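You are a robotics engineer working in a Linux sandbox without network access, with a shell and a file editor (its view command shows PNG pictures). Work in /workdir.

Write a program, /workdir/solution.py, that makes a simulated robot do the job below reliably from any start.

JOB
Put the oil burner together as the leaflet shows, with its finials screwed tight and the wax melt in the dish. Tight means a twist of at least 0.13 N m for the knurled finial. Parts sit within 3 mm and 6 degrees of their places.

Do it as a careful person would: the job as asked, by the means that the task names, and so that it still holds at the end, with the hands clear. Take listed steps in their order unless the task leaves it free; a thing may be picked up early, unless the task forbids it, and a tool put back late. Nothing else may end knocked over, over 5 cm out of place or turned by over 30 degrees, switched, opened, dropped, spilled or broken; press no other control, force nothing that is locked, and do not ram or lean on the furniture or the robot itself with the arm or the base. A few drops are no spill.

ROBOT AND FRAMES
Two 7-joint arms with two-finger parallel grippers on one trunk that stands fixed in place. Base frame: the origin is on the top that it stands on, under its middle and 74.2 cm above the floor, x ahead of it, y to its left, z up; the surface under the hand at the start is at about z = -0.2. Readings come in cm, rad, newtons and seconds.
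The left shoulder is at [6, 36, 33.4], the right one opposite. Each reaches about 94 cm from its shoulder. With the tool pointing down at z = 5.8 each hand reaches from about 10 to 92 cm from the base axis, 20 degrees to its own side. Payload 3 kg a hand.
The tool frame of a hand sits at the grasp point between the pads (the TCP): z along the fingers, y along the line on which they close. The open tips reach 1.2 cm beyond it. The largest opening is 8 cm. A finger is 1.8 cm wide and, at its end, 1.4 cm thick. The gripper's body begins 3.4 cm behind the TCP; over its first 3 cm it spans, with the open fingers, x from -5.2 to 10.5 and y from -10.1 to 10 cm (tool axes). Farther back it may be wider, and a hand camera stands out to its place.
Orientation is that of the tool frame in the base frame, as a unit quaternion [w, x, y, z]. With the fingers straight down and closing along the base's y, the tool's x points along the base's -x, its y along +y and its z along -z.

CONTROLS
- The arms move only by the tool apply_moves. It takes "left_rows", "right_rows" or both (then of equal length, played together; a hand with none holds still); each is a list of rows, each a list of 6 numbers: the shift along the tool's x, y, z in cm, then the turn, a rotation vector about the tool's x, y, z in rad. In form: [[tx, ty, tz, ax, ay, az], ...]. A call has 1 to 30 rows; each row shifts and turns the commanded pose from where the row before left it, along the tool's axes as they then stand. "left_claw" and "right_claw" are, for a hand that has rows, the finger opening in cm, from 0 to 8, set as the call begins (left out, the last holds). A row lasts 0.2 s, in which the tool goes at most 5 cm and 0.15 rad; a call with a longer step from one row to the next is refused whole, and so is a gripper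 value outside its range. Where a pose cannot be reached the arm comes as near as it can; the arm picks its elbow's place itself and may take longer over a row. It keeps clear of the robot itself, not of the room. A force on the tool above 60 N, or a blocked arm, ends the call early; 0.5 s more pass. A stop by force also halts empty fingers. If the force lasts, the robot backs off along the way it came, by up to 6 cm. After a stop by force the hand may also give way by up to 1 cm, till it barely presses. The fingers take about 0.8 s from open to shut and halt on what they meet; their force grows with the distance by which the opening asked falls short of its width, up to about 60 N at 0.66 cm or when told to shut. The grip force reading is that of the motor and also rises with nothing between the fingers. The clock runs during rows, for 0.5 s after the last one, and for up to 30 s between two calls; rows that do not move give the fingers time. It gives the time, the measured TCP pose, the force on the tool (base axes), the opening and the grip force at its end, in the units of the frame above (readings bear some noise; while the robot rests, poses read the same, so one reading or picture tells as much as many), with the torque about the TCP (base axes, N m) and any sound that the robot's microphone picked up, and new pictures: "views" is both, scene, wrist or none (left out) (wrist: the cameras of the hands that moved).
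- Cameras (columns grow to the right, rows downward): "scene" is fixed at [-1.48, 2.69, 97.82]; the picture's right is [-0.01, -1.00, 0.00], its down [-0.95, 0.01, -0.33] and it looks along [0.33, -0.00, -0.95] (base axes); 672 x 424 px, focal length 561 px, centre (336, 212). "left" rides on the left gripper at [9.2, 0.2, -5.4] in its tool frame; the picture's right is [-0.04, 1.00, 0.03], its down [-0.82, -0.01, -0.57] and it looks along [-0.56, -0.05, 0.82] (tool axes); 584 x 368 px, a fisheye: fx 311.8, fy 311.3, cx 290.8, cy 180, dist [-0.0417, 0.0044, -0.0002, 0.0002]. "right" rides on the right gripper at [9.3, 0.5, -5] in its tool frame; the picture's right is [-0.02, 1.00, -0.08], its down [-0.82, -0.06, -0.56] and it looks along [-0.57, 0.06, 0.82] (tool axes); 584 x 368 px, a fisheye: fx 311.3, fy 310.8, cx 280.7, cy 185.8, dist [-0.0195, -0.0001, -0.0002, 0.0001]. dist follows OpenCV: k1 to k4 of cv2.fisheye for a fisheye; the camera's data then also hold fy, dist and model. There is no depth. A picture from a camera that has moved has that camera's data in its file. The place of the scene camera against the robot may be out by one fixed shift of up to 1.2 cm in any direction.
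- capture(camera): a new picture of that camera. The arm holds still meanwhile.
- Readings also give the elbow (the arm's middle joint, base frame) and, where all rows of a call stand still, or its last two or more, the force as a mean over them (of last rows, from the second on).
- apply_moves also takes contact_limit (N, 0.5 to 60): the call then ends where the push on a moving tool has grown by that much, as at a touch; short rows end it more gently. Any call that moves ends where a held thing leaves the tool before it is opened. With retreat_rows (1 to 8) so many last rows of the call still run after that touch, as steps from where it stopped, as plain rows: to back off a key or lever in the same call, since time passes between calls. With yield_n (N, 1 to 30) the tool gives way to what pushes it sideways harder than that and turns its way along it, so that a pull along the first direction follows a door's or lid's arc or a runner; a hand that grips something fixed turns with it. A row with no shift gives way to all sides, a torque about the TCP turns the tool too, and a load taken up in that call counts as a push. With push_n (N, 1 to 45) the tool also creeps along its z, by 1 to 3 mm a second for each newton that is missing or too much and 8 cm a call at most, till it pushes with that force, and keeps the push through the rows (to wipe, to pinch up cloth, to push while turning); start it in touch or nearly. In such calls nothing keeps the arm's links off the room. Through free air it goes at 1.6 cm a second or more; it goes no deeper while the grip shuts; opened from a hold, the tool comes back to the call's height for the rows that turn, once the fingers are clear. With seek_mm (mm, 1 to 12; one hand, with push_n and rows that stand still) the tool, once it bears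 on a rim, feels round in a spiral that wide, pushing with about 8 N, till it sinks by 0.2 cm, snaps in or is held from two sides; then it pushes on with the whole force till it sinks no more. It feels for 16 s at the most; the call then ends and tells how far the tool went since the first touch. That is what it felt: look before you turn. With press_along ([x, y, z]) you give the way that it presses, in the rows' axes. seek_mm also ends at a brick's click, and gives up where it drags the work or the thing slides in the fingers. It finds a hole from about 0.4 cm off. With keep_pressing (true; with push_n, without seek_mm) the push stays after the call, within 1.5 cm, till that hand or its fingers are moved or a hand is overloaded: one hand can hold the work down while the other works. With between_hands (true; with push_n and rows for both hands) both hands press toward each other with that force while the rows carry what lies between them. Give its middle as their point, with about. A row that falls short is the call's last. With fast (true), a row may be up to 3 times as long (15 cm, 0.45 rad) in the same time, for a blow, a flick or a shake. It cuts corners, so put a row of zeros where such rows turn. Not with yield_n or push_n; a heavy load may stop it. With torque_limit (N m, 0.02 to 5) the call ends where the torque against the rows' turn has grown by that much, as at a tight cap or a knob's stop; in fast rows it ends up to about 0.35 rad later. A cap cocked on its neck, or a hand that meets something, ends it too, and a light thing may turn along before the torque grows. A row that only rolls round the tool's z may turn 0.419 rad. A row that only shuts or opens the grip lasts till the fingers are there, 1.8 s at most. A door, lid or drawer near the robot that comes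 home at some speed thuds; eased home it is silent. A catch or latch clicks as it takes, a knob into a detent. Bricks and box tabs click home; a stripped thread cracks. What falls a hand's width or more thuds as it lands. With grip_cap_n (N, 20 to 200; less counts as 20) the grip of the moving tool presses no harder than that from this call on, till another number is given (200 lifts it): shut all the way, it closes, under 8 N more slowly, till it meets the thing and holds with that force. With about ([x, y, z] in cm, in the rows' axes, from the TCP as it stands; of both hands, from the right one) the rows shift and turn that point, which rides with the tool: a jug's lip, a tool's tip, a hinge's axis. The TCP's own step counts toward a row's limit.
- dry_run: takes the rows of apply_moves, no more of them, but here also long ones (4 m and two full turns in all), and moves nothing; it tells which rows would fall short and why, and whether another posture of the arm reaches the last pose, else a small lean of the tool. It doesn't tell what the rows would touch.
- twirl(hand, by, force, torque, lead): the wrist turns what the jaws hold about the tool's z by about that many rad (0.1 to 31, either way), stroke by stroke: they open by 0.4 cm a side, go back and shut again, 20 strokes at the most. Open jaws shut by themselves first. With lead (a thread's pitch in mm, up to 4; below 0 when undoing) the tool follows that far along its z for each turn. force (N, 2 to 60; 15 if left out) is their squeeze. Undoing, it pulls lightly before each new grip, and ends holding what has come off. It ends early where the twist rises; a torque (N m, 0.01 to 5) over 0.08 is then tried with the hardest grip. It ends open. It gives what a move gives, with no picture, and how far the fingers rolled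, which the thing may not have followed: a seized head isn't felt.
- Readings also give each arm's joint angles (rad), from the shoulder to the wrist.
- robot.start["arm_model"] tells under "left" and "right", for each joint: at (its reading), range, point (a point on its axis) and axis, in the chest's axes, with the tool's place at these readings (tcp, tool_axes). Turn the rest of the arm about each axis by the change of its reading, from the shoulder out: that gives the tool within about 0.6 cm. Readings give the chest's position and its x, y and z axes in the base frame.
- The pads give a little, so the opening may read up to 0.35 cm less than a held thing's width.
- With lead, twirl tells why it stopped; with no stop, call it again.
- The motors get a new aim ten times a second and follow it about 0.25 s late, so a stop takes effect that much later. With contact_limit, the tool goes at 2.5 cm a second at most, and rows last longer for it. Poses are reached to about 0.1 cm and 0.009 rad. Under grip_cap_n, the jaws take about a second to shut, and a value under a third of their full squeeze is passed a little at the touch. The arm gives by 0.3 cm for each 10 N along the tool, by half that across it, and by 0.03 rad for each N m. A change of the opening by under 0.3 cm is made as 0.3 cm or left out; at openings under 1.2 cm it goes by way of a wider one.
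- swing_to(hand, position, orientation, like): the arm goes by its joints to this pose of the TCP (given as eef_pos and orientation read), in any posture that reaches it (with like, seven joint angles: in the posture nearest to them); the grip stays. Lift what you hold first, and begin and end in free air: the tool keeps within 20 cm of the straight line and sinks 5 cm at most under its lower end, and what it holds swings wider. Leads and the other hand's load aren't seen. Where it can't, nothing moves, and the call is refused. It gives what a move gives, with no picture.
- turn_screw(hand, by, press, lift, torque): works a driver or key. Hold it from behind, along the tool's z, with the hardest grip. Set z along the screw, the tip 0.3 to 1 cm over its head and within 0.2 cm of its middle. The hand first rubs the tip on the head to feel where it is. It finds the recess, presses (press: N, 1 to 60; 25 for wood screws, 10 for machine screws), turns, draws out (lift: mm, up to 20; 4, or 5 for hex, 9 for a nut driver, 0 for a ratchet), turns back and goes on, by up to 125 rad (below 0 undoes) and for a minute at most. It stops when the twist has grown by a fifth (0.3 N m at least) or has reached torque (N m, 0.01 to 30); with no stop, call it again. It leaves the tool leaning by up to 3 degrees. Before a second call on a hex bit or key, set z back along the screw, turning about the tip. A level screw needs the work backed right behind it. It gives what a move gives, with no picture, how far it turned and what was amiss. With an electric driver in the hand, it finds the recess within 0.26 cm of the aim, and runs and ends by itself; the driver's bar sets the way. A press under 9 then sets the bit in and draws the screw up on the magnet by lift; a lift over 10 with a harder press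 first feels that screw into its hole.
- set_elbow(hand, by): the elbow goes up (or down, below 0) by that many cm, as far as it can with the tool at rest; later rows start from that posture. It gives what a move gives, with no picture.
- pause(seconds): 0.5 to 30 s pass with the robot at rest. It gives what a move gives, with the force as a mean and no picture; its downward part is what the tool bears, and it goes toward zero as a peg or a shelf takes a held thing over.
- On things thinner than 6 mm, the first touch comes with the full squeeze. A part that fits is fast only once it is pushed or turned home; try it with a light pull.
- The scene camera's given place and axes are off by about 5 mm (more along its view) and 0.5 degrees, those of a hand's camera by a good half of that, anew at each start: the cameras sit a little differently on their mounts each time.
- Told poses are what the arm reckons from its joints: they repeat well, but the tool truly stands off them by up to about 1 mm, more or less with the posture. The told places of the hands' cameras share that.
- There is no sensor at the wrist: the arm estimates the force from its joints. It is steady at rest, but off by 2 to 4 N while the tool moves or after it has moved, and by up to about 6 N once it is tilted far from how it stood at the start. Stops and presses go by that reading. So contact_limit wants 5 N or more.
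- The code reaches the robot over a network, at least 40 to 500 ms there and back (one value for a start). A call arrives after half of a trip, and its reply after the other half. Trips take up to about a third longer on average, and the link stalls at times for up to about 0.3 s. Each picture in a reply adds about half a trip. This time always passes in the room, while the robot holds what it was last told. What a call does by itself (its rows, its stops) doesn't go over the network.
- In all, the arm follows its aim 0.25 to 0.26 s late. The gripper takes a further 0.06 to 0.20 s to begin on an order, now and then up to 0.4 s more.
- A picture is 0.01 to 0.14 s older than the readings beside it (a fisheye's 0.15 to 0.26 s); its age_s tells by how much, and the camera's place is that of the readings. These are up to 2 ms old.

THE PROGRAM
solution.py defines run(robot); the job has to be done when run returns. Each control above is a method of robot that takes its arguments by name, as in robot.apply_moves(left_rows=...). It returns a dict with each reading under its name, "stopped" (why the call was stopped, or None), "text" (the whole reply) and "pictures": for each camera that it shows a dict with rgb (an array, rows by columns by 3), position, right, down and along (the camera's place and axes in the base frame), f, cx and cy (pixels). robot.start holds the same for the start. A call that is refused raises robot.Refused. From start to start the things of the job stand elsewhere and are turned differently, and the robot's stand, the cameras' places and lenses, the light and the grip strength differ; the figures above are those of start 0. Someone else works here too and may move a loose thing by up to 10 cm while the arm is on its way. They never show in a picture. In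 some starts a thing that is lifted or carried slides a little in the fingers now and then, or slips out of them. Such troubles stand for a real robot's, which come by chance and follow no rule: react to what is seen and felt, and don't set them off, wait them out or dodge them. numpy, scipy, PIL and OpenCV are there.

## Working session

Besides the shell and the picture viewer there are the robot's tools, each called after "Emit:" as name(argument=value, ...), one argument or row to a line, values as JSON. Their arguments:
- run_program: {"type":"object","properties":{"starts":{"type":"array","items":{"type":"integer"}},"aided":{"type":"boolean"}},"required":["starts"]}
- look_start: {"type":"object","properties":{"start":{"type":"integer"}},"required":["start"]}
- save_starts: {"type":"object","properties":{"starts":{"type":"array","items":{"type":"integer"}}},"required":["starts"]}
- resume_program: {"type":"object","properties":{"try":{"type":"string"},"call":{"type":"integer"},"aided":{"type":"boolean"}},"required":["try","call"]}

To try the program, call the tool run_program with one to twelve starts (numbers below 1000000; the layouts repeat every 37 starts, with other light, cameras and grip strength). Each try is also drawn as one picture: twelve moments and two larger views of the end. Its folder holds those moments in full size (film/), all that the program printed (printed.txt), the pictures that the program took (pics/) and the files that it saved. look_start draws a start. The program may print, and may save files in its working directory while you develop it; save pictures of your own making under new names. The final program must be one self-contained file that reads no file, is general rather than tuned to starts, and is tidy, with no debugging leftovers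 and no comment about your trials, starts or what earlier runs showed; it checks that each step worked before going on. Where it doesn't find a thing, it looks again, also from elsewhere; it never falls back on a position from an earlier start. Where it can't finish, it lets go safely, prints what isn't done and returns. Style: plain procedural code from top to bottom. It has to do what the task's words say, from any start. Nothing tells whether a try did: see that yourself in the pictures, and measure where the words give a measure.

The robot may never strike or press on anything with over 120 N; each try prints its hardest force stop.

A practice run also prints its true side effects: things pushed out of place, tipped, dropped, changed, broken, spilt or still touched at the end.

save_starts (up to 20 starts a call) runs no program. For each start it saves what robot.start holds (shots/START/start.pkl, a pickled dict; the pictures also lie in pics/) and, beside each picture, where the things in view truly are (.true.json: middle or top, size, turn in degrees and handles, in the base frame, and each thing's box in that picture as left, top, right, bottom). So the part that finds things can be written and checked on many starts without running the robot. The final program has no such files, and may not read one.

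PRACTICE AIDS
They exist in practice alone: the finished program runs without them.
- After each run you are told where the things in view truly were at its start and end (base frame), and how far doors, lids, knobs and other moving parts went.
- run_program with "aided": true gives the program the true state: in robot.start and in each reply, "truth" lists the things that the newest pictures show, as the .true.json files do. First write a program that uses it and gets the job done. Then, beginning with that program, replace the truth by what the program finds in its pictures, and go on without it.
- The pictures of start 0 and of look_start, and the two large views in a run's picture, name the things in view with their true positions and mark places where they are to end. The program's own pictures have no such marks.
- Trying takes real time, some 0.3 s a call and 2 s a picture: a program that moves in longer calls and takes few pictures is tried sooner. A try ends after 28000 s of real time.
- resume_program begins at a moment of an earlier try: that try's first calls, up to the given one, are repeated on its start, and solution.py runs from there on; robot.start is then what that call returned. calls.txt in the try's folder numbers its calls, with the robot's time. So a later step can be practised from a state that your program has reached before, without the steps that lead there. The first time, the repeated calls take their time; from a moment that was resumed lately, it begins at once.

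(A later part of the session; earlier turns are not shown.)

```bash
cd /workdir; python3 -c "
import pickle
d=pickle.load(open('shots/0/start.pkl','rb'))
for k,v in d.items():
    if k=='pictures':
        for c,p in v.items(): print(c,{a:(b if a!='rgb' else b.shape) for a,b in p.items()})
    else: print(k,v)
"
python3 - <<'E'
import json
for s in range(20):
    t=json.load(open(f'/workdir/shots/{s}/pics/000_scene.true.json'))
    print('---',s)
    for x in t['things']:
        print('  ',x['name'],x['centre'],x.get('size'),x.get('yaw'),x.get('tilt'),x.get('foot_top_z'), 'box' in x)
E
```

```text
stopped None
text clock: 0.0
left_eef_pos: [45.11, 26.97, 35.38]
left_orientation: [0.001, -0.001, 1.0, 0.0]
left_wrist_force: [0.0, 0.0, 0.0]
left_moment: [0.0, 0.0, 0.0]
left_finger_gap: 8.01
left_finger_force: 0.0
left_joint angles: [0.115, -0.469, 0.101, 2.487, 0.051, 1.121, 0.185]
left_elbow: [-1.01, 36.01, 65.31]
right_eef_pos: [57.52, -7.91, 28.86]
right_orientation: [0.0, 0.0, 1.0, 0.0]
right_wrist_force: [0.0, 0.0, 0.0]
right_moment: [0.0, 0.0, 0.0]
right_finger_gap: 8.01
right_finger_force: 0.1
right_joint angles: [0.424, 0.157, 0.079, 1.983, -0.014, 1.002, 0.51]
right_elbow: [17.71, -30.0, 63.3]
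chest position: [0.01, 0.01, 33.42]
chest axes: [[1.0, 0.0003, 0.0], [-0.0003, 1.0, 0.0], [0.0, 0.0, 1.0]]
clock 0.0
left_eef_pos [45.11, 26.97, 35.38]
left_orientation [0.001, -0.001, 1.0, 0.0]
left_wrist_force [0.0, 0.0, 0.0]
left_moment [0.0, 0.0, 0.0]
left_finger_gap 8.01
left_finger_force 0.0
left_joint angles [0.115, -0.469, 0.101, 2.487, 0.051, 1.121, 0.185]
left_elbow [-1.01, 36.01, 65.31]
right_eef_pos [57.52, -7.91, 28.86]
right_orientation [0.0, 0.0, 1.0, 0.0]
right_wrist_force [0.0, 0.0, 0.0]
right_moment [0.0, 0.0, 0.0]
right_finger_gap 8.01
right_finger_force 0.1
right_joint angles [0.424, 0.157, 0.079, 1.983, -0.014, 1.002, 0.51]
right_elbow [17.71, -30.0, 63.3]
chest position [0.01, 0.01, 33.42]
chest axes [[1.0, 0.0003, 0.0], [-0.0003, 1.0, 0.0], [0.0, 0.0, 1.0]]
scene {'position': array([-1.48,  2.69, 97.82]), 'right': array([-0.0101, -0.9999,  0.    ]), 'down': array([-0.9452,  0.0095, -0.3263]), 'along': array([ 0.3263, -0.0033, -0.9453]), 'f': 561.2, 'cx': 336.0, 'cy': 212.0, 'age_s': 0.067, 'rgb': (424, 672, 3)}
right {'position': array([48.14, -7.35, 33.78]), 'right': array([0.0178, 0.9969, 0.0765]), 'down': array([ 0.8231, -0.058 ,  0.5649]), 'along': array([ 0.5675,  0.0529, -0.8217]), 'f': 311.3, 'cx': 280.7, 'cy': 185.8, 'fy': 310.8, 'dist': array([-0.0195, -0.0001, -0.0002,  0.0001]), 'model': 'fisheye', 'age_s': 0.17, 'rgb': (368, 584, 3)}
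left {'position': array([35.97, 27.33, 40.77]), 'right': array([ 0.0402,  0.9986, -0.035 ]), 'down': array([ 0.8229, -0.0132,  0.5681]), 'along': array([ 0.5668, -0.0517, -0.8223]), 'f': 311.8, 'cx': 290.8, 'cy': 180.0, 'fy': 311.3, 'dist': array([-0.0417,  0.0044, -0.0002,  0.0002]), 'model': 'fisheye', 'age_s': 0.209, 'rgb': (368, 584, 3)}
arm_model {'left': {'at': [0.11606, -0.4688, 0.10088, 2.48675, 0.05044, 1.12102, 0.18483], 'range': [[-2.86234, 2.86234], [-1.72788, 1.72788], [-2.86234, 2.86234], [0.10472, 3.03687], [-2.86234, 2.86234], [-0.57596, 3.12414], [-3.64774, 2.07694]], 'point': [[6.0, 36.0, 0.0], [6.0, 36.0, 0.0], [-8.18, 37.65, 28.19], [-1.0, 35.98, 31.9], [36.45, 28.58, 22.67], [36.45, 28.58, 22.67], [45.11, 26.97, 11.98]], 'axis': [[0.0, 0.0, -1.0], [0.1158, 0.9933, 0.0], [0.4488, -0.0523, -0.8921], [0.2044, 0.9778, 0.0455], [-0.8858, 0.165, 0.4338], [0.1831, 0.9831, 0.0], [-0.001, 0.0002, 1.0]], 'slides': [False, False, False, False, False, False, False], 'tcp': [45.12, 26.97, 1.98], 'tool_axes': [[-1.0, -0.0008, -0.001], [-0.0008, 1.0, -0.0002], [0.001, -0.0002, -1.0]]}, 'right': {'at': [0.42429, 0.15743, 0.07802, 1.98339, -0.01449, 1.00147, 0.51016], 'range': [[-2.86234, 2.86234], [-1.72788, 1.72788], [-2.86234, 2.86234], [0.10472, 3.03687], [-2.86234, 2.86234], [-0.57596, 3.12414], [-3.64774, 2.07694]], 'point': [[6.0, -36.0, 0.0], [6.0, -36.0, 0.0], [10.51, -33.96, 31.21], [17.65, -30.03, 29.92], [49.83, -12.2, 16.16], [49.83, -12.2, 16.16], [57.51, -7.92, 5.46]], 'axis': [[0.0, 0.0, 1.0], [-0.4117, 0.9113, 0.0], [0.1428, 0.0645, 0.9876], [-0.4805, 0.8769, 0.0122], [0.7354, 0.4105, -0.5392], [-0.4874, 0.8732, 0.0], [-0.0001, 0.0, -1.0]], 'slides': [False, False, False, False, False, False, False], 'tcp': [57.51, -7.92, -4.54], 'tool_axes': [[-1.0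, 0.0011, 0.0001], [0.0011, 1.0, 0.0], [-0.0001, 0.0, -1.0]]}}
--- 0
   candle cup [25.7, -12.8, 1.5] [4.2, 4.2, 1.7] -102.0 0 [0.6, 2.4] True
   pink tea light [12.2, -11.7, 0.6] [3.6, 3.6, 1.6] 45.0 0 [-0.2, 1.4] True
   glass wind shield [40.2, 13.8, 3.3] [5.1, 5.1, 5.3] 165.0 0 [0.6, 5.9] True
   brass dish ring [36.6, 24.3, 1.8] [10.0, 9.2, 0.4] 89.0 0 [1.6, 2.0] True
   wooden column [24.7, 17.7, 4.2] [1.5, 1.5, 7.2] -57.0 0 [0.6, 7.8] True
   wooden column [24.5, 23.3, 4.2] [1.5, 1.5, 7.2] 152.0 0 [0.6, 7.8] True
   wooden column [25.5, 26.8, 4.2] [1.5, 1.5, 7.2] -128.0 0 [0.6, 7.8] True
   ceramic dish [40.9, -31.4, 0.8] [5.5, 5.5, 2.0] -69.0 0 [-0.2, 1.8] True
   lavender wax melt [27.0, -22.8, 1.5] [3.1, 3.1, 1.7] -121.0 0 [0.6, 2.4] True
   knurled finial [47.2, -14.4, 1.2] [2.0, 2.0, 2.1] -7.0 29 [-0.3, 2.7] True
   knurled finial [40.8, -7.5, 1.7] [2.0, 2.0, 2.1] -60.0 0 [0.6, 2.7] True
   knurled finial [9.0, -21.7, 0.8] [2.0, 2.0, 2.1] 62.0 0 [-0.2, 1.9] True
   oil burner leaflet [60.3, 9.4, 13.0] [42.0, 19.3, 26.5] -88.0 0 [-0.2, 26.3] True
   clothes peg [86.8, -24.9, 11.3] [7.0, 1.0, 1.1] 140.0 0 [10.8, 11.8] False
   clothes peg jaw [87.5, -24.3, 11.3] None None None None False
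   laundry detergent [61.0, -42.7, 14.1] [16.5, 9.2, 28.6] 69.0 0 [-0.2, 28.4] True
--- 1
   candle cup [8.1, -15.8, -0.1] [4.1, 4.1, 1.7] 144.0 0 [-0.9, 0.8] True
   pink tea light [23.3, -29.6, 0.7] [3.5, 3.5, 1.6] 18.0 0 [-0.1, 1.5] True
   glass wind shield [31.9, -28.2, 2.5] [5.0, 5.0, 5.2] -143.0 0 [-0.1, 5.1] True
   brass dish ring [34.9, 10.4, 1.0] [9.8, 9.1, 0.4] 89.0 0 [0.8, 1.2] True
   wooden column [23.2, 4.5, 3.4] [1.5, 1.5, 7.0] -124.0 0 [-0.1, 6.9] True
   wooden column [23.8, 11.0, 3.4] [1.5, 1.5, 7.0] -33.0 0 [-0.1, 6.9] True
   wooden column [23.4, 16.3, 3.4] [1.5, 1.5, 7.0] -1.0 0 [-0.1, 6.9] True
   ceramic dish [17.7, -46.5, 0.0] [5.4, 5.4, 2.0] 93.0 0 [-0.9, 1.0] True
   lavender wax melt [40.1, -14.5, 0.8] [3.0, 3.0, 1.7] 94.0 0 [-0.1, 1.6] True
   knurled finial [41.6, -31.2, 0.9] [2.0, 2.0, 2.1] -36.0 0 [-0.1, 2.0] True
   knurled finial [36.1, -16.8, 0.9] [2.0, 2.0, 2.1] -153.0 0 [-0.1, 2.0] True
   knurled finial [32.7, -43.2, 0.1] [2.0, 2.0, 2.1] 41.0 0 [-0.9, 1.1] True
   sealed water bottle [51.9, -51.3, 9.8] [6.0, 6.0, 21.5] -22.0 0 [-0.9, 20.6] False
   spray bottle trigger [77.4, 39.6, 32.6] None None None None False
   oil burner leaflet [57.7, -7.8, 12.3] [42.0, 19.3, 26.5] -93.0 0 [-0.9, 25.6] True
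   spray bottle [80.4, 37.5, 23.6] [11.1, 5.8, 27.0] -34.0 0 [10.1, 37.0] False
--- 2
   candle cup [14.2, 7.4, 0.3] [4.4, 4.4, 1.8] -7.0 0 [-0.6, 1.2] True
   pink tea light [17.6, -21.8, 0.9] [3.7, 3.7, 1.7] 152.0 26 [-0.9, 2.8] True
   glass wind shield [41.1, 7.3, 3.0] [5.3, 5.3, 5.5] 22.0 0 [0.3, 5.8] True
   brass dish ring [36.3, 19.7, 1.5] [10.4, 9.6, 0.4] 88.0 0 [1.3, 1.7] True
   wooden column [24.2, 14.9, 4.0] [1.6, 1.6, 7.4] -121.0 0 [0.3, 7.7] True
   wooden column [25.0, 19.0, 4.0] [1.6, 1.6, 7.4] -88.0 0 [0.3, 7.7] True
   wooden column [26.1, 25.0, 4.0] [1.6, 1.6, 7.4] -34.0 0 [0.3, 7.7] True
   ceramic dish [31.8, -13.4, 1.3] [5.8, 5.8, 2.1] 70.0 0 [0.3, 2.4] True
   lavender wax melt [40.7, -27.1, 1.2] [3.2, 3.2, 1.8] -131.0 0 [0.3, 2.1] True
   knurled finial [38.2, -36.1, 0.5] [2.1, 2.1, 2.2] -88.0 0 [-0.6, 1.6] True
   knurled finial [31.0, -37.2, 0.5] [2.1, 2.1, 2.2] -59.0 0 [-0.6, 1.6] True
   knurled finial [21.1, -28.3, 1.4] [2.1, 2.1, 2.2] 133.0 0 [0.3, 2.5] True
   blue t-shirt [43.0, 47.0, 2.2] None None None None True
   oil burner leaflet [58.4, 3.8, 12.7] [42.0, 19.3, 26.5] -87.0 0 [-0.6, 25.9] True
   clothes peg [85.7, -24.7, 10.9] [6.8, 1.0, 1.0] 111.0 0 [10.4, 11.4] False
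   clothes peg jaw [86.6, -24.5, 10.9] None None None None False
--- 3
   candle cup [13.3, 10.5, 0.5] [4.1, 4.1, 1.7] -8.0 0 [-0.3, 1.3] True
   pink tea light [13.9, -13.5, 0.4] [3.5, 3.5, 1.6] -64.0 0 [-0.3, 1.2] True
   glass wind shield [36.3, -29.2, 2.2] [4.9, 4.9, 5.1] -73.0 0 [-0.3, 4.8] True
   brass dish ring [33.0, 24.0, 1.6] [9.7, 9.0, 0.4] 86.0 0 [1.4, 1.8] True
   wooden column [21.8, 18.9, 4.0] [1.5, 1.5, 7.0] 139.0 0 [0.5, 7.5] True
   wooden column [20.1, 22.6, 4.0] [1.5, 1.5, 7.0] 85.0 0 [0.5, 7.5] True
   wooden column [19.9, 29.0, 4.0] [1.5, 1.5, 7.0] 136.0 0 [0.5, 7.5] True
   ceramic dish [34.8, -9.6, 1.5] [5.4, 5.4, 2.0] 82.0 0 [0.5, 2.4] True
   lavender wax melt [54.1, -17.8, 0.5] [3.0, 3.0, 1.7] -143.0 0 [-0.3, 1.3] True
   knurled finial [21.8, -27.8, 0.7] [2.0, 2.0, 2.0] 100.0 0 [-0.3, 1.7] True
   knurled finial [39.7, 12.9, 1.5] [2.0, 2.0, 2.0] 27.0 0 [0.5, 2.5] True
   knurled finial [26.3, -31.8, 0.7] [2.0, 2.0, 2.0] 94.0 0 [-0.3, 1.7] True
   oil burner leaflet [56.8, 8.2, 12.9] [42.0, 19.3, 26.5] -82.0 0 [-0.3, 26.2] True
   spray bottle [78.7, 50.7, 24.1] [11.1, 5.8, 27.0] -57.0 0 [10.7, 37.6] False
   blue t-shirt [37.6, 53.1, 2.4] None None None None True
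   clothes peg jaw [95.8, -13.6, 11.2] None None None None False
--- 4
   candle cup [20.7, -9.1, 1.7] [4.2, 4.2, 1.7] -164.0 0 [0.8, 2.6] True
   pink tea light [14.7, -0.4, 0.8] [3.6, 3.6, 1.6] 97.0 0 [0.0, 1.6] True
   glass wind shield [35.5, -29.6, 2.6] [5.0, 5.0, 5.2] -141.0 0 [0.0, 5.2] True
   brass dish ring [34.4, 26.5, 2.0] [9.9, 9.2, 0.4] -85.0 0 [1.8, 2.2] True
   wooden column [23.1, 21.4, 4.4] [1.5, 1.5, 7.1] -137.0 0 [0.8, 8.0] True
   wooden column [25.0, 23.6, 4.4] [1.5, 1.5, 7.1] 118.0 0 [0.8, 8.0] True
   wooden column [22.5, 32.1, 4.4] [1.5, 1.5, 7.1] 98.0 0 [0.8, 8.0] True
   ceramic dish [19.4, -32.5, 1.0] [5.5, 5.5, 2.0] -125.0 0 [0.0, 2.0] True
   lavender wax melt [42.3, 7.2, 1.7] [3.0, 3.0, 1.7] 7.0 0 [0.8, 2.6] True
   knurled finial [15.4, -18.7, 1.0] [2.0, 2.0, 2.1] -70.0 0 [0.0, 2.1] True
   knurled finial [42.7, -7.2, 1.9] [2.0, 2.0, 2.1] 113.0 0 [0.8, 2.9] True
   knurled finial [52.2, -13.5, 1.0] [2.0, 2.0, 2.1] -171.0 0 [0.0, 2.1] True
   oil burner leaflet [58.5, 12.0, 13.3] [42.0, 19.3, 26.5] -85.0 0 [0.0, 26.5] True
   light bulb [61.7, -19.0, 5.2] [6.0, 6.0, 10.4] -177.0 0 [0.0, 10.4] True
   blue t-shirt [40.3, 55.0, 2.8] None None None None True
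   clothes peg [94.6, -11.8, 11.5] [6.7, 0.9, 1.0] 121.0 0 [11.0, 12.0] False
--- 5
   candle cup [30.1, 6.3, 1.1] [4.2, 4.2, 1.7] 107.0 0 [0.2, 2.0] True
   pink tea light [12.6, -18.4, 0.2] [3.6, 3.6, 1.6] 179.0 0 [-0.6, 1.0] True
   glass wind shield [38.3, 2.8, 2.9] [5.1, 5.1, 5.3] 45.0 0 [0.2, 5.5] True
   brass dish ring [34.6, 16.8, 1.4] [10.0, 9.3, 0.4] 100.0 0 [1.2, 1.6] True
   wooden column [24.4, 10.1, 3.8] [1.5, 1.5, 7.2] 10.0 0 [0.2, 7.4] True
   wooden column [23.2, 14.8, 3.8] [1.5, 1.5, 7.2] 59.0 0 [0.2, 7.4] True
   wooden column [21.7, 21.3, 3.8] [1.5, 1.5, 7.2] -11.0 0 [0.2, 7.4] True
   ceramic dish [20.4, -38.9, 0.4] [5.6, 5.6, 2.0] -129.0 0 [-0.6, 1.4] True
   lavender wax melt [38.9, -10.4, 1.1] [3.1, 3.1, 1.7] -104.0 0 [0.2, 2.0] True
   knurled finial [29.0, -30.4, 1.3] [2.0, 2.0, 2.1] 112.0 0 [0.2, 2.4] True
   knurled finial [41.9, -15.7, 1.3] [2.0, 2.0, 2.1] -37.0 0 [0.2, 2.4] True
   knurled finial [28.8, -43.9, 0.4] [2.0, 2.0, 2.1] 38.0 0 [-0.6, 1.5] True
   oil burner leaflet [58.6, -2.9, 12.6] [42.0, 19.3, 26.5] -85.0 0 [-0.6, 25.9] True
   blue t-shirt [39.1, 44.8, 2.2] None None None None True
   clothes peg [94.4, -17.8, 10.9] [7.0, 1.0, 1.1] 123.0 0 [10.4, 11.5] True
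   clothes peg jaw [93.9, -32.1, 10.9] None None None None True
--- 6
   candle cup [14.1, -5.5, -0.1] [4.3, 4.3, 1.8] 178.0 0 [-1.0, 0.8] True
   pink tea light [29.4, -1.6, 0.7] [3.7, 3.7, 1.7] 104.0 0 [-0.1, 1.6] True
   glass wind shield [35.6, -5.5, 2.6] [5.2, 5.2, 5.4] -38.0 0 [-0.1, 5.3] True
   brass dish ring [40.0, 27.4, 1.1] [10.3, 9.5, 0.4] 79.0 0 [0.9, 1.3] True
   wooden column [25.3, 23.2, 3.6] [1.6, 1.6, 7.4] -51.0 0 [-0.1, 7.3] True
   wooden column [25.3, 28.8, 3.6] [1.6, 1.6, 7.4] -134.0 0 [-0.1, 7.3] True
   wooden column [29.9, 32.5, 3.6] [1.6, 1.6, 7.4] -79.0 0 [-0.1, 7.3] True
   ceramic dish [31.2, -22.1, 0.9] [5.7, 5.7, 2.1] -114.0 0 [-0.1, 2.0] True
   lavender wax melt [18.6, -26.4, -0.1] [3.2, 3.2, 1.8] 156.0 0 [-1.0, 0.8] True
   knurled finial [42.8, -9.4, 1.0] [2.1, 2.1, 2.2] -48.0 0 [-0.1, 2.1] True
   knurled finial [50.0, -19.5, 0.1] [2.1, 2.1, 2.2] -77.0 0 [-1.0, 1.2] True
   knurled finial [16.0, -16.7, 0.1] [2.1, 2.1, 2.2] 71.0 0 [-1.0, 1.2] True
   oil burner leaflet [58.4, 7.0, 12.3] [42.0, 19.3, 26.5] -96.0 0 [-1.0, 25.5] True
   blue t-shirt [48.5, 54.1, 1.8] None None None None True
   green work board [33.3, 8.3, 0.1] [61.1, 25.6, 2.3] -95.0 0 [-1.0, 1.3] True
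   marble burner base [29.8, 8.6, 5.1] [12.3, 12.3, 10.3] -95.0 0 [-0.1, 10.2] True
--- 7
   candle cup [10.3, 0.0, 0.0] [4.1, 4.1, 1.7] 61.0 0 [-0.9, 0.8] True
   pink tea light [18.4, -14.4, -0.1] [3.5, 3.5, 1.6] 170.0 0 [-0.9, 0.7] True
   glass wind shield [36.0, -3.0, 2.6] [5.0, 5.0, 5.2] 146.0 0 [0.0, 5.1] True
   brass dish ring [36.7, 27.3, 1.1] [9.8, 9.1, 0.4] -61.0 0 [0.9, 1.3] True
   wooden column [25.1, 22.6, 3.5] [1.5, 1.5, 7.0] -57.0 0 [0.0, 7.0] True
   wooden column [23.2, 26.9, 3.5] [1.5, 1.5, 7.0] -145.0 0 [0.0, 7.0] True
   wooden column [23.4, 33.4, 3.5] [1.5, 1.5, 7.0] 115.0 0 [0.0, 7.0] True
   ceramic dish [36.9, -26.9, 0.1] [5.4, 5.4, 2.0] 57.0 0 [-0.9, 1.1] True
   lavender wax melt [45.5, -16.3, 0.8] [3.0, 3.0, 1.7] 159.0 0 [0.0, 1.7] True
   knurled finial [40.0, -5.3, 1.0] [2.0, 2.0, 2.1] -54.0 0 [0.0, 2.0] True
   knurled finial [54.2, -19.9, 0.2] [2.0, 2.0, 2.1] -173.0 0 [-0.9, 1.2] True
   knurled finial [45.6, -5.3, 1.0] [2.0, 2.0, 2.1] 154.0 0 [0.0, 2.0] True
   oil burner leaflet [60.5, 13.2, 12.4] [42.0, 19.3, 26.5] -83.0 0 [-0.9, 25.7] True
   blue t-shirt [40.8, 56.1, 1.9] None None None None True
   green work board [33.3, 8.3, 0.2] [58.3, 24.4, 2.2] -85.0 0 [-0.9, 1.3] True
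   marble burner base [30.0, 8.1, 4.9] [11.7, 11.7, 9.9] -85.0 0 [0.0, 9.8] True
--- 8
   candle cup [26.8, -8.7, 1.4] [4.3, 4.3, 1.7] -54.0 0 [0.6, 2.3] True
   pink tea light [10.1, -11.1, 0.5] [3.6, 3.6, 1.6] 153.0 0 [-0.3, 1.3] True
   glass wind shield [30.1, -31.9, 2.3] [5.1, 5.1, 5.3] 78.0 0 [-0.3, 5.0] True
   brass dish ring [36.1, 24.0, 1.7] [10.1, 9.3, 0.4] -98.0 0 [1.5, 1.9] True
   wooden column [23.7, 18.0, 4.2] [1.5, 1.5, 7.2] 126.0 0 [0.6, 7.8] True
   wooden column [22.8, 24.2, 4.2] [1.5, 1.5, 7.2] 84.0 0 [0.6, 7.8] True
   wooden column [25.7, 29.0, 4.2] [1.5, 1.5, 7.2] -59.0 0 [0.6, 7.8] True
   ceramic dish [29.1, -18.4, 1.6] [5.6, 5.6, 2.0] 87.0 0 [0.6, 2.6] True
   lavender wax melt [33.0, -11.2, 1.4] [3.1, 3.1, 1.7] -52.0 0 [0.6, 2.3] True
   knurled finial [35.5, -4.5, 1.6] [2.0, 2.0, 2.1] -93.0 0 [0.6, 2.7] True
   knurled finial [21.0, -29.1, 0.7] [2.0, 2.0, 2.1] -124.0 0 [-0.3, 1.8] True
   knurled finial [16.1, -23.7, 1.6] [2.0, 2.0, 2.1] -148.0 0 [0.6, 2.7] True
   oil burner leaflet [55.8, -0.4, 12.9] [42.0, 19.3, 26.5] -94.0 0 [-0.3, 26.2] True
   blue t-shirt [44.4, 50.7, 2.5] None None None None True
   deodorant can [62.4, 32.9, 8.0] [4.8, 4.8, 16.6] -146.0 0 [-0.3, 16.2] True
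   hand soap dispenser [21.5, 51.2, 8.6] [7.8, 8.9, 17.8] 157.0 0 [-0.3, 17.5] True
--- 9
   candle cup [14.9, -19.3, 0.6] [4.4, 4.4, 1.8] 106.0 0 [-0.3, 1.5] True
   pink tea light [22.3, -16.0, 1.4] [3.7, 3.7, 1.7] -15.0 0 [0.6, 2.3] True
   glass wind shield [49.4, -33.9, 2.4] [5.2, 5.2, 5.4] -179.0 0 [-0.3, 5.1] True
   brass dish ring [40.2, 15.3, 1.8] [10.3, 9.5, 0.4] -87.0 0 [1.6, 2.0] True
   wooden column [28.6, 10.7, 4.3] [1.6, 1.6, 7.4] 24.0 0 [0.6, 8.0] True
   wooden column [30.4, 13.9, 4.3] [1.6, 1.6, 7.4] -1.0 0 [0.6, 8.0] True
   wooden column [27.5, 23.9, 4.3] [1.6, 1.6, 7.4] -65.0 0 [0.6, 8.0] True
   ceramic dish [31.4, -24.1, 1.6] [5.7, 5.7, 2.1] -80.0 0 [0.6, 2.7] True
   lavender wax melt [44.2, -18.0, 1.5] [3.2, 3.2, 1.8] 24.0 0 [0.6, 2.4] True
   knurled finial [41.8, -1.1, 1.7] [2.1, 2.1, 2.2] -65.0 0 [0.6, 2.8] True
   knurled finial [24.3, -40.3, 0.8] [2.1, 2.1, 2.2] 107.0 0 [-0.3, 1.9] True
   knurled finial [38.7, -34.0, 1.7] [2.1, 2.1, 2.2] -76.0 0 [0.6, 2.8] True
   oil burner leaflet [62.9, -2.0, 13.0] [42.0, 19.3, 26.5] -95.0 0 [-0.3, 26.2] True
   blue t-shirt [48.8, 42.1, 2.5] None None None None True
   clothes peg jaw [82.5, -38.8, 11.3] None None None None False
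   clothes peg [82.5, -39.7, 11.2] [7.1, 1.0, 1.1] -174.0 0 [10.7, 11.8] False
--- 10
   candle cup [14.9, 6.6, 0.7] [4.3, 4.3, 1.8] -163.0 23 [-1.2, 2.6] True
   pink tea light [19.5, -18.0, 1.1] [3.7, 3.7, 1.7] 157.0 0 [0.2, 1.9] True
   glass wind shield [31.4, -8.7, 2.9] [5.2, 5.2, 5.4] 64.0 0 [0.2, 5.6] True
   brass dish ring [33.2, 23.2, 1.4] [10.3, 9.5, 0.4] -87.0 0 [1.2, 1.6] True
   wooden column [21.3, 16.8, 3.9] [1.6, 1.6, 7.4] 137.0 0 [0.2, 7.6] True
   wooden column [19.3, 23.3, 3.9] [1.6, 1.6, 7.4] 164.0 0 [0.2, 7.6] True
   wooden column [19.5, 27.9, 3.9] [1.6, 1.6, 7.4] -112.0 0 [0.2, 7.6] True
   ceramic dish [40.8, -28.0, 0.9] [5.7, 5.7, 2.1] -176.0 17 [-0.9, 2.8] True
   lavender wax melt [24.1, -35.4, 0.2] [3.2, 3.2, 1.8] 169.0 0 [-0.7, 1.1] True
   knurled finial [38.8, -3.0, 1.3] [2.1, 2.1, 2.2] 103.0 0 [0.2, 2.4] True
   knurled finial [41.3, -21.7, 1.3] [2.1, 2.1, 2.2] -43.0 0 [0.2, 2.4] True
   knurled finial [39.2, -6.3, 1.3] [2.1, 2.1, 2.2] -4.0 0 [0.2, 2.4] True
   oil burner leaflet [55.3, 4.4, 12.6] [42.0, 19.3, 26.5] -92.0 0 [-0.7, 25.9] True
   blue t-shirt [39.9, 50.6, 2.1] None None None None True
   spray bottle trigger [62.3, -29.9, 21.9] None None None None False
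   green work board [28.9, 3.6, 0.5] [61.0, 25.6, 2.3] -89.0 0 [-0.7, 1.6] True
--- 11
   candle cup [27.1, -1.3, 1.6] [4.3, 4.3, 1.8] 57.0 0 [0.8, 2.5] True
   pink tea light [17.2, -3.1, 0.7] [3.7, 3.7, 1.7] 67.0 0 [-0.1, 1.5] True
   glass wind shield [20.6, -16.7, 3.5] [5.2, 5.2, 5.4] -118.0 0 [0.8, 6.1] True
   brass dish ring [41.7, 28.0, 1.9] [10.2, 9.4, 0.4] -102.0 0 [1.7, 2.1] True
   wooden column [28.7, 22.4, 4.4] [1.6, 1.6, 7.3] 41.0 0 [0.8, 8.1] True
   wooden column [31.1, 27.8, 4.4] [1.6, 1.6, 7.3] 61.0 0 [0.8, 8.1] True
   wooden column [30.5, 32.1, 4.4] [1.6, 1.6, 7.3] -82.0 0 [0.8, 8.1] True
   ceramic dish [32.0, -10.0, 1.8] [5.7, 5.7, 2.1] -19.0 0 [0.8, 2.8] True
   lavender wax melt [35.0, -27.0, 0.8] [3.1, 3.1, 1.8] 69.0 0 [-0.1, 1.6] True
   knurled finial [38.9, -19.4, 1.8] [2.1, 2.1, 2.2] 154.0 0 [0.8, 2.9] True
   knurled finial [26.1, -28.1, 1.0] [2.1, 2.1, 2.2] -125.0 0 [-0.1, 2.0] True
   knurled finial [48.0, -23.3, 1.0] [2.1, 2.1, 2.2] 55.0 0 [-0.1, 2.0] True
   blue t-shirt [50.8, 54.0, 2.7] None None None None True
   oil burner leaflet [62.2, 4.8, 13.1] [42.0, 19.3, 26.5] -96.0 0 [-0.1, 26.4] True
   hand soap dispenser [33.0, 58.6, 8.8] [7.8, 8.9, 17.8] -168.0 0 [-0.1, 17.7] False
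   clothes peg [84.0, -29.8, 11.5] [7.8, 1.1, 1.2] 134.0 0 [10.9, 12.1] False
--- 12
   candle cup [14.6, -14.9, 0.6] [4.1, 4.1, 1.7] -28.0 0 [-0.3, 1.4] True
   pink tea light [16.7, 9.3, 0.5] [3.5, 3.5, 1.6] -106.0 0 [-0.3, 1.3] True
   glass wind shield [32.8, -33.1, 2.3] [5.0, 5.0, 5.1] -160.0 0 [-0.3, 4.9] True
   brass dish ring [38.0, 20.6, 1.7] [9.8, 9.0, 0.4] -79.0 0 [1.5, 1.9] True
   wooden column [25.1, 15.6, 4.1] [1.5, 1.5, 7.0] 140.0 0 [0.6, 7.6] True
   wooden column [27.6, 20.7, 4.1] [1.5, 1.5, 7.0] 9.0 0 [0.6, 7.6] True
   wooden column [25.5, 22.3, 4.1] [1.5, 1.5, 7.0] 69.0 0 [0.6, 7.6] True
   ceramic dish [42.6, -11.2, 1.6] [5.4, 5.4, 2.0] 16.0 0 [0.6, 2.6] True
   lavender wax melt [24.4, -33.9, 0.6] [3.0, 3.0, 1.7] -35.0 0 [-0.3, 1.4] True
   knurled finial [51.7, -23.3, 0.8] [2.0, 2.0, 2.1] 146.0 0 [-0.3, 1.8] True
   knurled finial [41.6, -31.6, 0.8] [2.0, 2.0, 2.1] -78.0 0 [-0.3, 1.8] True
   knurled finial [40.9, -23.5, 1.6] [2.0, 2.0, 2.1] -100.0 0 [0.6, 2.6] True
   oil burner leaflet [58.8, 2.1, 13.0] [42.0, 19.3, 26.5] -90.0 0 [-0.3, 26.3] True
   spray bottle [90.0, 34.2, 24.2] [11.1, 5.8, 27.0] -78.0 0 [10.7, 37.7] False
   deodorant can [53.1, -42.8, 8.0] [4.8, 4.8, 16.6] 49.0 0 [-0.3, 16.3] True
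   blue t-shirt [45.1, 48.5, 2.5] None None None None True
--- 13
   candle cup [8.0, -4.4, 0.1] [4.4, 4.4, 1.8] -86.0 0 [-0.8, 1.0] True
   pink tea light [24.9, -16.2, 0.9] [3.8, 3.8, 1.7] 175.0 0 [0.1, 1.8] True
   glass wind shield [42.7, -15.2, 2.8] [5.3, 5.3, 5.5] -108.0 0 [0.1, 5.6] True
   brass dish ring [42.6, 23.8, 1.3] [10.4, 9.6, 0.4] -87.0 0 [1.1, 1.5] True
   wooden column [29.5, 18.5, 3.8] [1.6, 1.6, 7.5] -115.0 0 [0.1, 7.6] True
   wooden column [28.8, 25.1, 3.8] [1.6, 1.6, 7.5] -30.0 0 [0.1, 7.6] True
   wooden column [31.9, 31.0, 3.8] [1.6, 1.6, 7.5] 93.0 0 [0.1, 7.6] True
   ceramic dish [22.9, -33.0, 0.3] [5.8, 5.8, 2.1] -177.0 0 [-0.8, 1.3] True
   lavender wax melt [43.8, 0.6, 1.0] [3.2, 3.2, 1.8] 165.0 0 [0.1, 1.9] True
   knurled finial [14.0, -19.7, 0.3] [2.1, 2.1, 2.2] -65.0 0 [-0.8, 1.4] True
   knurled finial [39.2, -29.8, 0.3] [2.1, 2.1, 2.2] 139.0 0 [-0.8, 1.4] True
   knurled finial [39.6, -19.3, 1.2] [2.1, 2.1, 2.2] -156.0 0 [0.1, 2.3] True
   oil burner leaflet [61.7, 4.3, 12.5] [42.0, 19.3, 26.5] -94.0 0 [-0.8, 25.7] True
   blue t-shirt [52.1, 49.7, 2.0] None None None None True
   green work board [35.5, 4.3, 0.4] [61.8, 25.9, 2.3] -96.0 0 [-0.8, 1.5] True
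   marble burner base [32.0, 4.7, 5.3] [12.5, 12.5, 10.5] -96.0 0 [0.1, 10.6] True
--- 14
   candle cup [16.9, 7.9, 0.9] [4.3, 4.3, 1.7] -68.0 0 [0.0, 1.7] False
   pink tea light [20.7, -1.3, 1.7] [3.6, 3.6, 1.6] 78.0 0 [0.9, 2.5] False
   glass wind shield [11.5, -23.5, 2.7] [5.1, 5.1, 5.3] 67.0 0 [0.0, 5.3] True
   brass dish ring [38.7, 30.0, 2.0] [10.1, 9.4, 0.4] 85.0 0 [1.8, 2.2] True
   wooden column [26.4, 25.9, 4.5] [1.6, 1.6, 7.3] 81.0 0 [0.9, 8.1] True
   wooden column [26.0, 32.3, 4.5] [1.6, 1.6, 7.3] 82.0 0 [0.9, 8.1] True
   wooden column [25.9, 38.5, 4.5] [1.6, 1.6, 7.3] -49.0 0 [0.9, 8.1] True
   ceramic dish [29.6, -23.4, 1.0] [5.6, 5.6, 2.0] -96.0 0 [0.0, 2.0] True
   lavender wax melt [34.1, 1.3, 1.7] [3.1, 3.1, 1.7] 115.0 0 [0.9, 2.6] True
   knurled finial [45.2, -17.9, 1.0] [2.0, 2.0, 2.1] -104.0 0 [0.0, 2.1] True
   knurled finial [38.8, -8.8, 1.9] [2.0, 2.0, 2.1] -95.0 0 [0.9, 3.0] True
   knurled finial [32.3, -5.7, 1.9] [2.0, 2.0, 2.1] -73.0 0 [0.9, 3.0] True
   oil burner leaflet [59.2, 11.9, 13.2] [42.0, 19.3, 26.5] -93.0 0 [0.0, 26.5] True
   cleanser dispenser [23.9, 58.5, 8.9] [7.8, 8.9, 17.8] -107.0 0 [0.0, 17.8] False
   blue t-shirt [46.8, 57.5, 2.8] None None None None True
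   clothes peg jaw [84.1, -18.1, 11.6] None None None None False
--- 15
   candle cup [26.7, -27.8, 1.3] [4.3, 4.3, 1.8] 96.0 0 [0.4, 2.1] True
   pink tea light [14.1, -19.8, 0.4] [3.7, 3.7, 1.7] 178.0 0 [-0.5, 1.2] True
   glass wind shield [40.1, -48.2, 2.2] [5.2, 5.2, 5.3] -38.0 0 [-0.5, 4.9] True
   brass dish ring [39.2, 10.5, 1.6] [10.2, 9.4, 0.4] 97.0 0 [1.4, 1.8] True
   wooden column [26.3, 4.6, 4.0] [1.6, 1.6, 7.3] 54.0 0 [0.4, 7.7] True
   wooden column [26.3, 11.6, 4.0] [1.6, 1.6, 7.3] -78.0 0 [0.4, 7.7] True
   wooden column [27.9, 14.4, 4.0] [1.6, 1.6, 7.3] -16.0 0 [0.4, 7.7] True
   ceramic dish [16.7, -46.4, 0.5] [5.6, 5.6, 2.0] 78.0 0 [-0.5, 1.6] True
   lavender wax melt [35.1, -26.5, 1.3] [3.1, 3.1, 1.8] 97.0 0 [0.4, 2.1] True
   knurled finial [42.7, -23.8, 1.5] [2.0, 2.0, 2.1] -110.0 0 [0.4, 2.5] True
   knurled finial [44.1, -18.9, 1.5] [2.0, 2.0, 2.1] 132.0 0 [0.4, 2.5] True
   knurled finial [40.2, -36.1, 1.5] [2.0, 2.0, 2.1] 77.0 0 [0.4, 2.5] True
   oil burner leaflet [59.6, -12.3, 12.8] [42.0, 19.3, 26.5] -90.0 0 [-0.5, 26.1] True
   wrapped toilet roll [60.6, -49.8, 4.5] [10.8, 10.8, 10.0] 132.0 0 [-0.5, 9.5] True
   clothes peg [83.0, -41.1, 11.1] [7.7, 1.1, 1.2] 136.0 0 [10.5, 11.7] False
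   clothes peg jaw [83.8, -40.4, 11.1] None None None None False
--- 16
   pink tea light [26.5, -22.2, 1.6] [3.6, 3.6, 1.6] 63.0 0 [0.8, 2.4] True
   glass wind shield [42.2, -21.5, 3.4] [5.1, 5.1, 5.3] 44.0 0 [0.8, 6.0] True
   brass dish ring [36.9, 10.1, 1.9] [10.0, 9.3, 0.4] 82.0 0 [1.7, 2.1] True
   wooden column [24.2, 4.8, 4.4] [1.5, 1.5, 7.2] 72.0 0 [0.8, 8.0] True
   wooden column [25.6, 8.1, 4.4] [1.5, 1.5, 7.2] 160.0 0 [0.8, 8.0] True
   wooden column [25.3, 14.2, 4.4] [1.5, 1.5, 7.2] 156.0 0 [0.8, 8.0] True
   ceramic dish [49.1, -36.7, 0.9] [5.6, 5.6, 2.0] 104.0 0 [-0.1, 1.9] True
   lavender wax melt [29.8, -46.1, 0.8] [3.1, 3.1, 1.7] -179.0 0 [-0.1, 1.6] True
   knurled finial [45.9, -10.1, 0.8] [2.0, 2.0, 2.1] 70.0 118 [-0.9, 2.5] True
   knurled finial [38.4, -41.4, 0.8] [2.0, 2.0, 2.1] 139.0 90 [-0.5, 2.1] True
   knurled finial [36.8, -2.4, 1.8] [2.0, 2.0, 2.1] -47.0 0 [0.8, 2.9] True
   oil burner leaflet [58.5, -9.6, 13.2] [42.0, 19.3, 26.5] -95.0 0 [-0.1, 26.4] True
   spray bottle [80.6, 27.5, 24.4] [11.1, 5.8, 27.0] -69.0 0 [10.9, 37.9] True
   clothes peg [88.7, -29.4, 11.4] [6.8, 1.0, 1.0] 119.0 0 [10.9, 11.9] False
   clothes peg jaw [89.6, -29.0, 11.4] None None None None False
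   clothes peg jaw [86.2, -38.2, 11.4] None None None None False
--- 17
   candle cup [12.0, 8.6, 0.7] [4.1, 4.1, 1.7] 92.0 0 [-0.1, 1.6] True
   pink tea light [19.7, -7.8, 1.3] [3.5, 3.5, 1.6] 78.0 23 [-0.3, 2.8] True
   glass wind shield [47.9, -22.8, 2.4] [4.9, 4.9, 5.1] -28.0 0 [-0.1, 5.0] True
   brass dish ring [35.9, 34.2, 1.8] [9.7, 9.0, 0.4] -109.0 0 [1.7, 2.0] True
   wooden column [24.2, 27.3, 4.2] [1.5, 1.5, 7.0] 74.0 0 [0.7, 7.7] True
   wooden column [23.3, 33.7, 4.2] [1.5, 1.5, 7.0] -142.0 0 [0.7, 7.7] True
   wooden column [22.1, 36.8, 4.2] [1.5, 1.5, 7.0] 141.0 0 [0.7, 7.7] True
   ceramic dish [32.5, -10.9, 1.7] [5.4, 5.4, 1.9] -123.0 0 [0.7, 2.7] True
   lavender wax melt [37.0, -22.5, 0.7] [3.0, 3.0, 1.7] -2.0 0 [-0.1, 1.6] True
   knurled finial [18.4, -22.0, 0.9] [1.9, 1.9, 2.0] 74.0 0 [-0.1, 1.9] True
   knurled finial [33.2, 2.7, 1.7] [1.9, 1.9, 2.0] 35.0 0 [0.7, 2.8] True
   knurled finial [38.4, 7.6, 1.7] [1.9, 1.9, 2.0] 88.0 0 [0.7, 2.8] True
   deodorant can [23.6, 58.9, 8.2] [4.8, 4.8, 16.6] 65.0 0 [-0.1, 16.5] True
   blue t-shirt [41.4, 62.4, 2.7] None None None None True
   oil burner leaflet [56.0, 19.1, 13.2] [42.0, 19.3, 26.5] -91.0 0 [-0.1, 26.4] True
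   cleanser dispenser [62.0, -17.3, 8.8] [7.8, 8.9, 17.8] 36.0 0 [-0.1, 17.7] True
--- 18
   candle cup [31.6, -21.1, 1.5] [4.2, 4.2, 1.7] -94.0 0 [0.6, 2.4] True
   pink tea light [14.5, 13.3, 0.6] [3.6, 3.6, 1.6] -163.0 0 [-0.2, 1.4] True
   glass wind shield [39.8, -11.2, 3.3] [5.0, 5.0, 5.2] -41.0 0 [0.6, 5.9] True
   brass dish ring [36.3, 23.8, 1.8] [9.9, 9.2, 0.4] 89.0 0 [1.6, 2.0] True
   wooden column [24.4, 17.1, 4.2] [1.5, 1.5, 7.1] -65.0 0 [0.6, 7.8] True
   wooden column [25.7, 21.4, 4.2] [1.5, 1.5, 7.1] -135.0 0 [0.6, 7.8] True
   wooden column [23.5, 29.3, 4.2] [1.5, 1.5, 7.1] -52.0 0 [0.6, 7.8] True
   ceramic dish [20.7, -21.7, 1.6] [5.5, 5.5, 2.0] 67.0 0 [0.6, 2.6] True
   lavender wax melt [43.6, -16.6, 1.5] [3.0, 3.0, 1.7] -22.0 0 [0.6, 2.4] True
   knurled finial [27.7, -34.4, 0.8] [2.0, 2.0, 2.1] 50.0 0 [-0.2, 1.9] True
   knurled finial [46.4, -2.3, 0.7] [2.0, 2.0, 2.1] -94.0 90 [-0.6, 2.0] True
   knurled finial [18.4, -34.3, 0.8] [2.0, 2.0, 2.1] -30.0 0 [-0.2, 1.9] True
   oil burner leaflet [58.2, 5.6, 13.1] [42.0, 19.3, 26.5] -85.0 0 [-0.2, 26.3] True
   spray bottle [80.6, 49.5, 24.3] [11.1, 5.8, 27.0] -30.0 0 [10.8, 37.8] False
   wrapped toilet roll [51.5, -37.6, 4.8] [10.8, 10.8, 10.0] -162.0 0 [-0.2, 9.8] True
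   blue t-shirt [41.8, 51.8, 2.6] None None None None True
--- 19
   candle cup [15.6, -2.4, 0.0] [4.4, 4.4, 1.8] -85.0 0 [-0.9, 0.9] True
   pink tea light [25.7, -22.6, 0.9] [3.7, 3.7, 1.7] 131.0 0 [0.0, 1.7] True
   glass wind shield [43.4, 1.7, 2.8] [5.3, 5.3, 5.5] 151.0 0 [0.0, 5.5] True
   brass dish ring [38.1, 10.5, 1.2] [10.4, 9.6, 0.4] 88.0 0 [1.0, 1.4] True
   wooden column [24.9, 5.1, 3.8] [1.6, 1.6, 7.4] -129.0 0 [0.0, 7.5] True
   wooden column [22.9, 9.1, 3.8] [1.6, 1.6, 7.4] 0.0 0 [0.0, 7.5] True
   wooden column [26.3, 14.9, 3.8] [1.6, 1.6, 7.4] -46.0 0 [0.0, 7.5] True
   ceramic dish [24.3, -46.4, 0.2] [5.8, 5.8, 2.1] 130.0 0 [-0.9, 1.2] True
   lavender wax melt [44.3, -44.9, 0.0] [3.2, 3.2, 1.8] 58.0 0 [-0.9, 0.9] True
   knurled finial [41.7, -23.1, 1.1] [2.1, 2.1, 2.2] 127.0 0 [0.0, 2.2] True
   knurled finial [30.0, -37.6, 1.1] [2.1, 2.1, 2.2] 17.0 0 [0.0, 2.2] True
   knurled finial [43.7, -15.2, 1.1] [2.1, 2.1, 2.2] 73.0 0 [0.0, 2.2] True
   oil burner leaflet [59.5, -5.7, 12.4] [42.0, 19.3, 26.5] -87.0 0 [-0.9, 25.7] True
   light bulb [58.8, -49.1, 4.3] [6.0, 6.0, 10.4] 59.0 0 [-0.9, 9.5] True
   clothes peg jaw [85.6, -40.6, 10.8] None None None None False
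   clothes peg [86.5, -41.2, 10.7] [7.6, 1.1, 1.2] -118.0 0 [10.1, 11.3] False
```

Emit:
save_starts(
  starts=[20,21,22,23,24,25,26,27,28,29,30,31,32,33,34,35,36,37,38,39],
)

```text
shots/20: start.pkl, pics/000_scene.true.json, pics/000_right.true.json, pics/000_left.true.json
shots/21: start.pkl, pics/000_scene.true.json, pics/000_right.true.json, pics/000_left.true.json
shots/22: start.pkl, pics/000_scene.true.json, pics/000_right.true.json, pics/000_left.true.json
shots/23: start.pkl, pics/000_scene.true.json, pics/000_right.true.json, pics/000_left.true.json
shots/24: start.pkl, pics/000_scene.true.json, pics/000_right.true.json, pics/000_left.true.json
shots/25: start.pkl, pics/000_scene.true.json, pics/000_right.true.json, pics/000_left.true.json
shots/26: start.pkl, pics/000_scene.true.json, pics/000_right.true.json, pics/000_left.true.json
shots/27: start.pkl, pics/000_scene.true.json, pics/000_right.true.json, pics/000_left.true.json
shots/28: start.pkl, pics/000_scene.true.json, pics/000_right.true.json, pics/000_left.true.json
shots/29: start.pkl, pics/000_scene.true.json, pics/000_right.true.json, pics/000_left.true.json
shots/30: start.pkl, pics/000_scene.true.json, pics/000_right.true.json, pics/000_left.true.json
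shots/31: start.pkl, pics/000_scene.true.json, pics/000_right.true.json, pics/000_left.true.json
shots/32: start.pkl, pics/000_scene.true.json, pics/000_right.true.json, pics/000_left.true.json
shots/33: start.pkl, pics/000_scene.true.json, pics/000_right.true.json, pics/000_left.true.json
shots/34: start.pkl, pics/000_scene.true.json, pics/000_right.true.json, pics/000_left.true.json
shots/35: start.pkl, pics/000_scene.true.json, pics/000_right.true.json, pics/000_left.true.json
shots/36: start.pkl, pics/000_scene.true.json, pics/000_right.true.json, pics/000_left.true.json
shots/37: start.pkl, pics/000_scene.true.json, pics/000_right.true.json, pics/000_left.true.json
shots/38: start.pkl, pics/000_scene.true.json, pics/000_right.true.json, pics/000_left.true.json
shots/39: start.pkl, pics/000_scene.true.json, pics/000_right.true.json, pics/000_left.true.json
```

```bash
cd /workdir; mkdir -p dev v; python3 - <<'E'
import json,pickle,cv2,numpy as np
for s in range(40):
    T={}
    seen=set()
    out=[]
    for c in ['scene','left','right']:
        t=json.load(open(f'/workdir/shots/{s}/pics/000_{c}.true.json'))
        for x in t['things']:
            k=(x['name'],tuple(x['centre']))
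            if k in seen: continue
            seen.add(k)
            if x.get('tilt') and any(n in x['name'] for n in ['cup','tea','shield','ring','column','dish','melt','finial']):
                out.append((x['name'].split()[-1],x['tilt']))
    print(s,out,end='; ')
ims=[pickle.load(open(f'shots/{s}/start.pkl','rb'))['pictures']['scene']['rgb'] for s in range(1,7)]
cv2.imwrite('v/a.png',np.vstack([np.hstack(ims[i:i+2]) for i in (0,2,4)])[:,:,::-1])
E
```

```text
0 [('finial', 29)]; 1 []; 2 [('light', 26)]; 3 []; 4 []; 5 []; 6 []; 7 []; 8 []; 9 []; 10 [('cup', 23), ('dish', 17)]; 11 []; 12 []; 13 []; 14 []; 15 []; 16 [('finial', 118), ('finial', 90)]; 17 [('light', 23)]; 18 [('finial', 90)]; 19 []; 20 []; 21 [('light', 24)]; 22 []; 23 []; 24 [('light', 17)]; 25 []; 26 []; 27 []; 28 [('dish', 2)]; 29 []; 30 [('shield', 11)]; 31 []; 32 []; 33 []; 34 []; 35 []; 36 []; 37 [('finial', 33)]; 38 []; 39 [('light', 26)]; 
```

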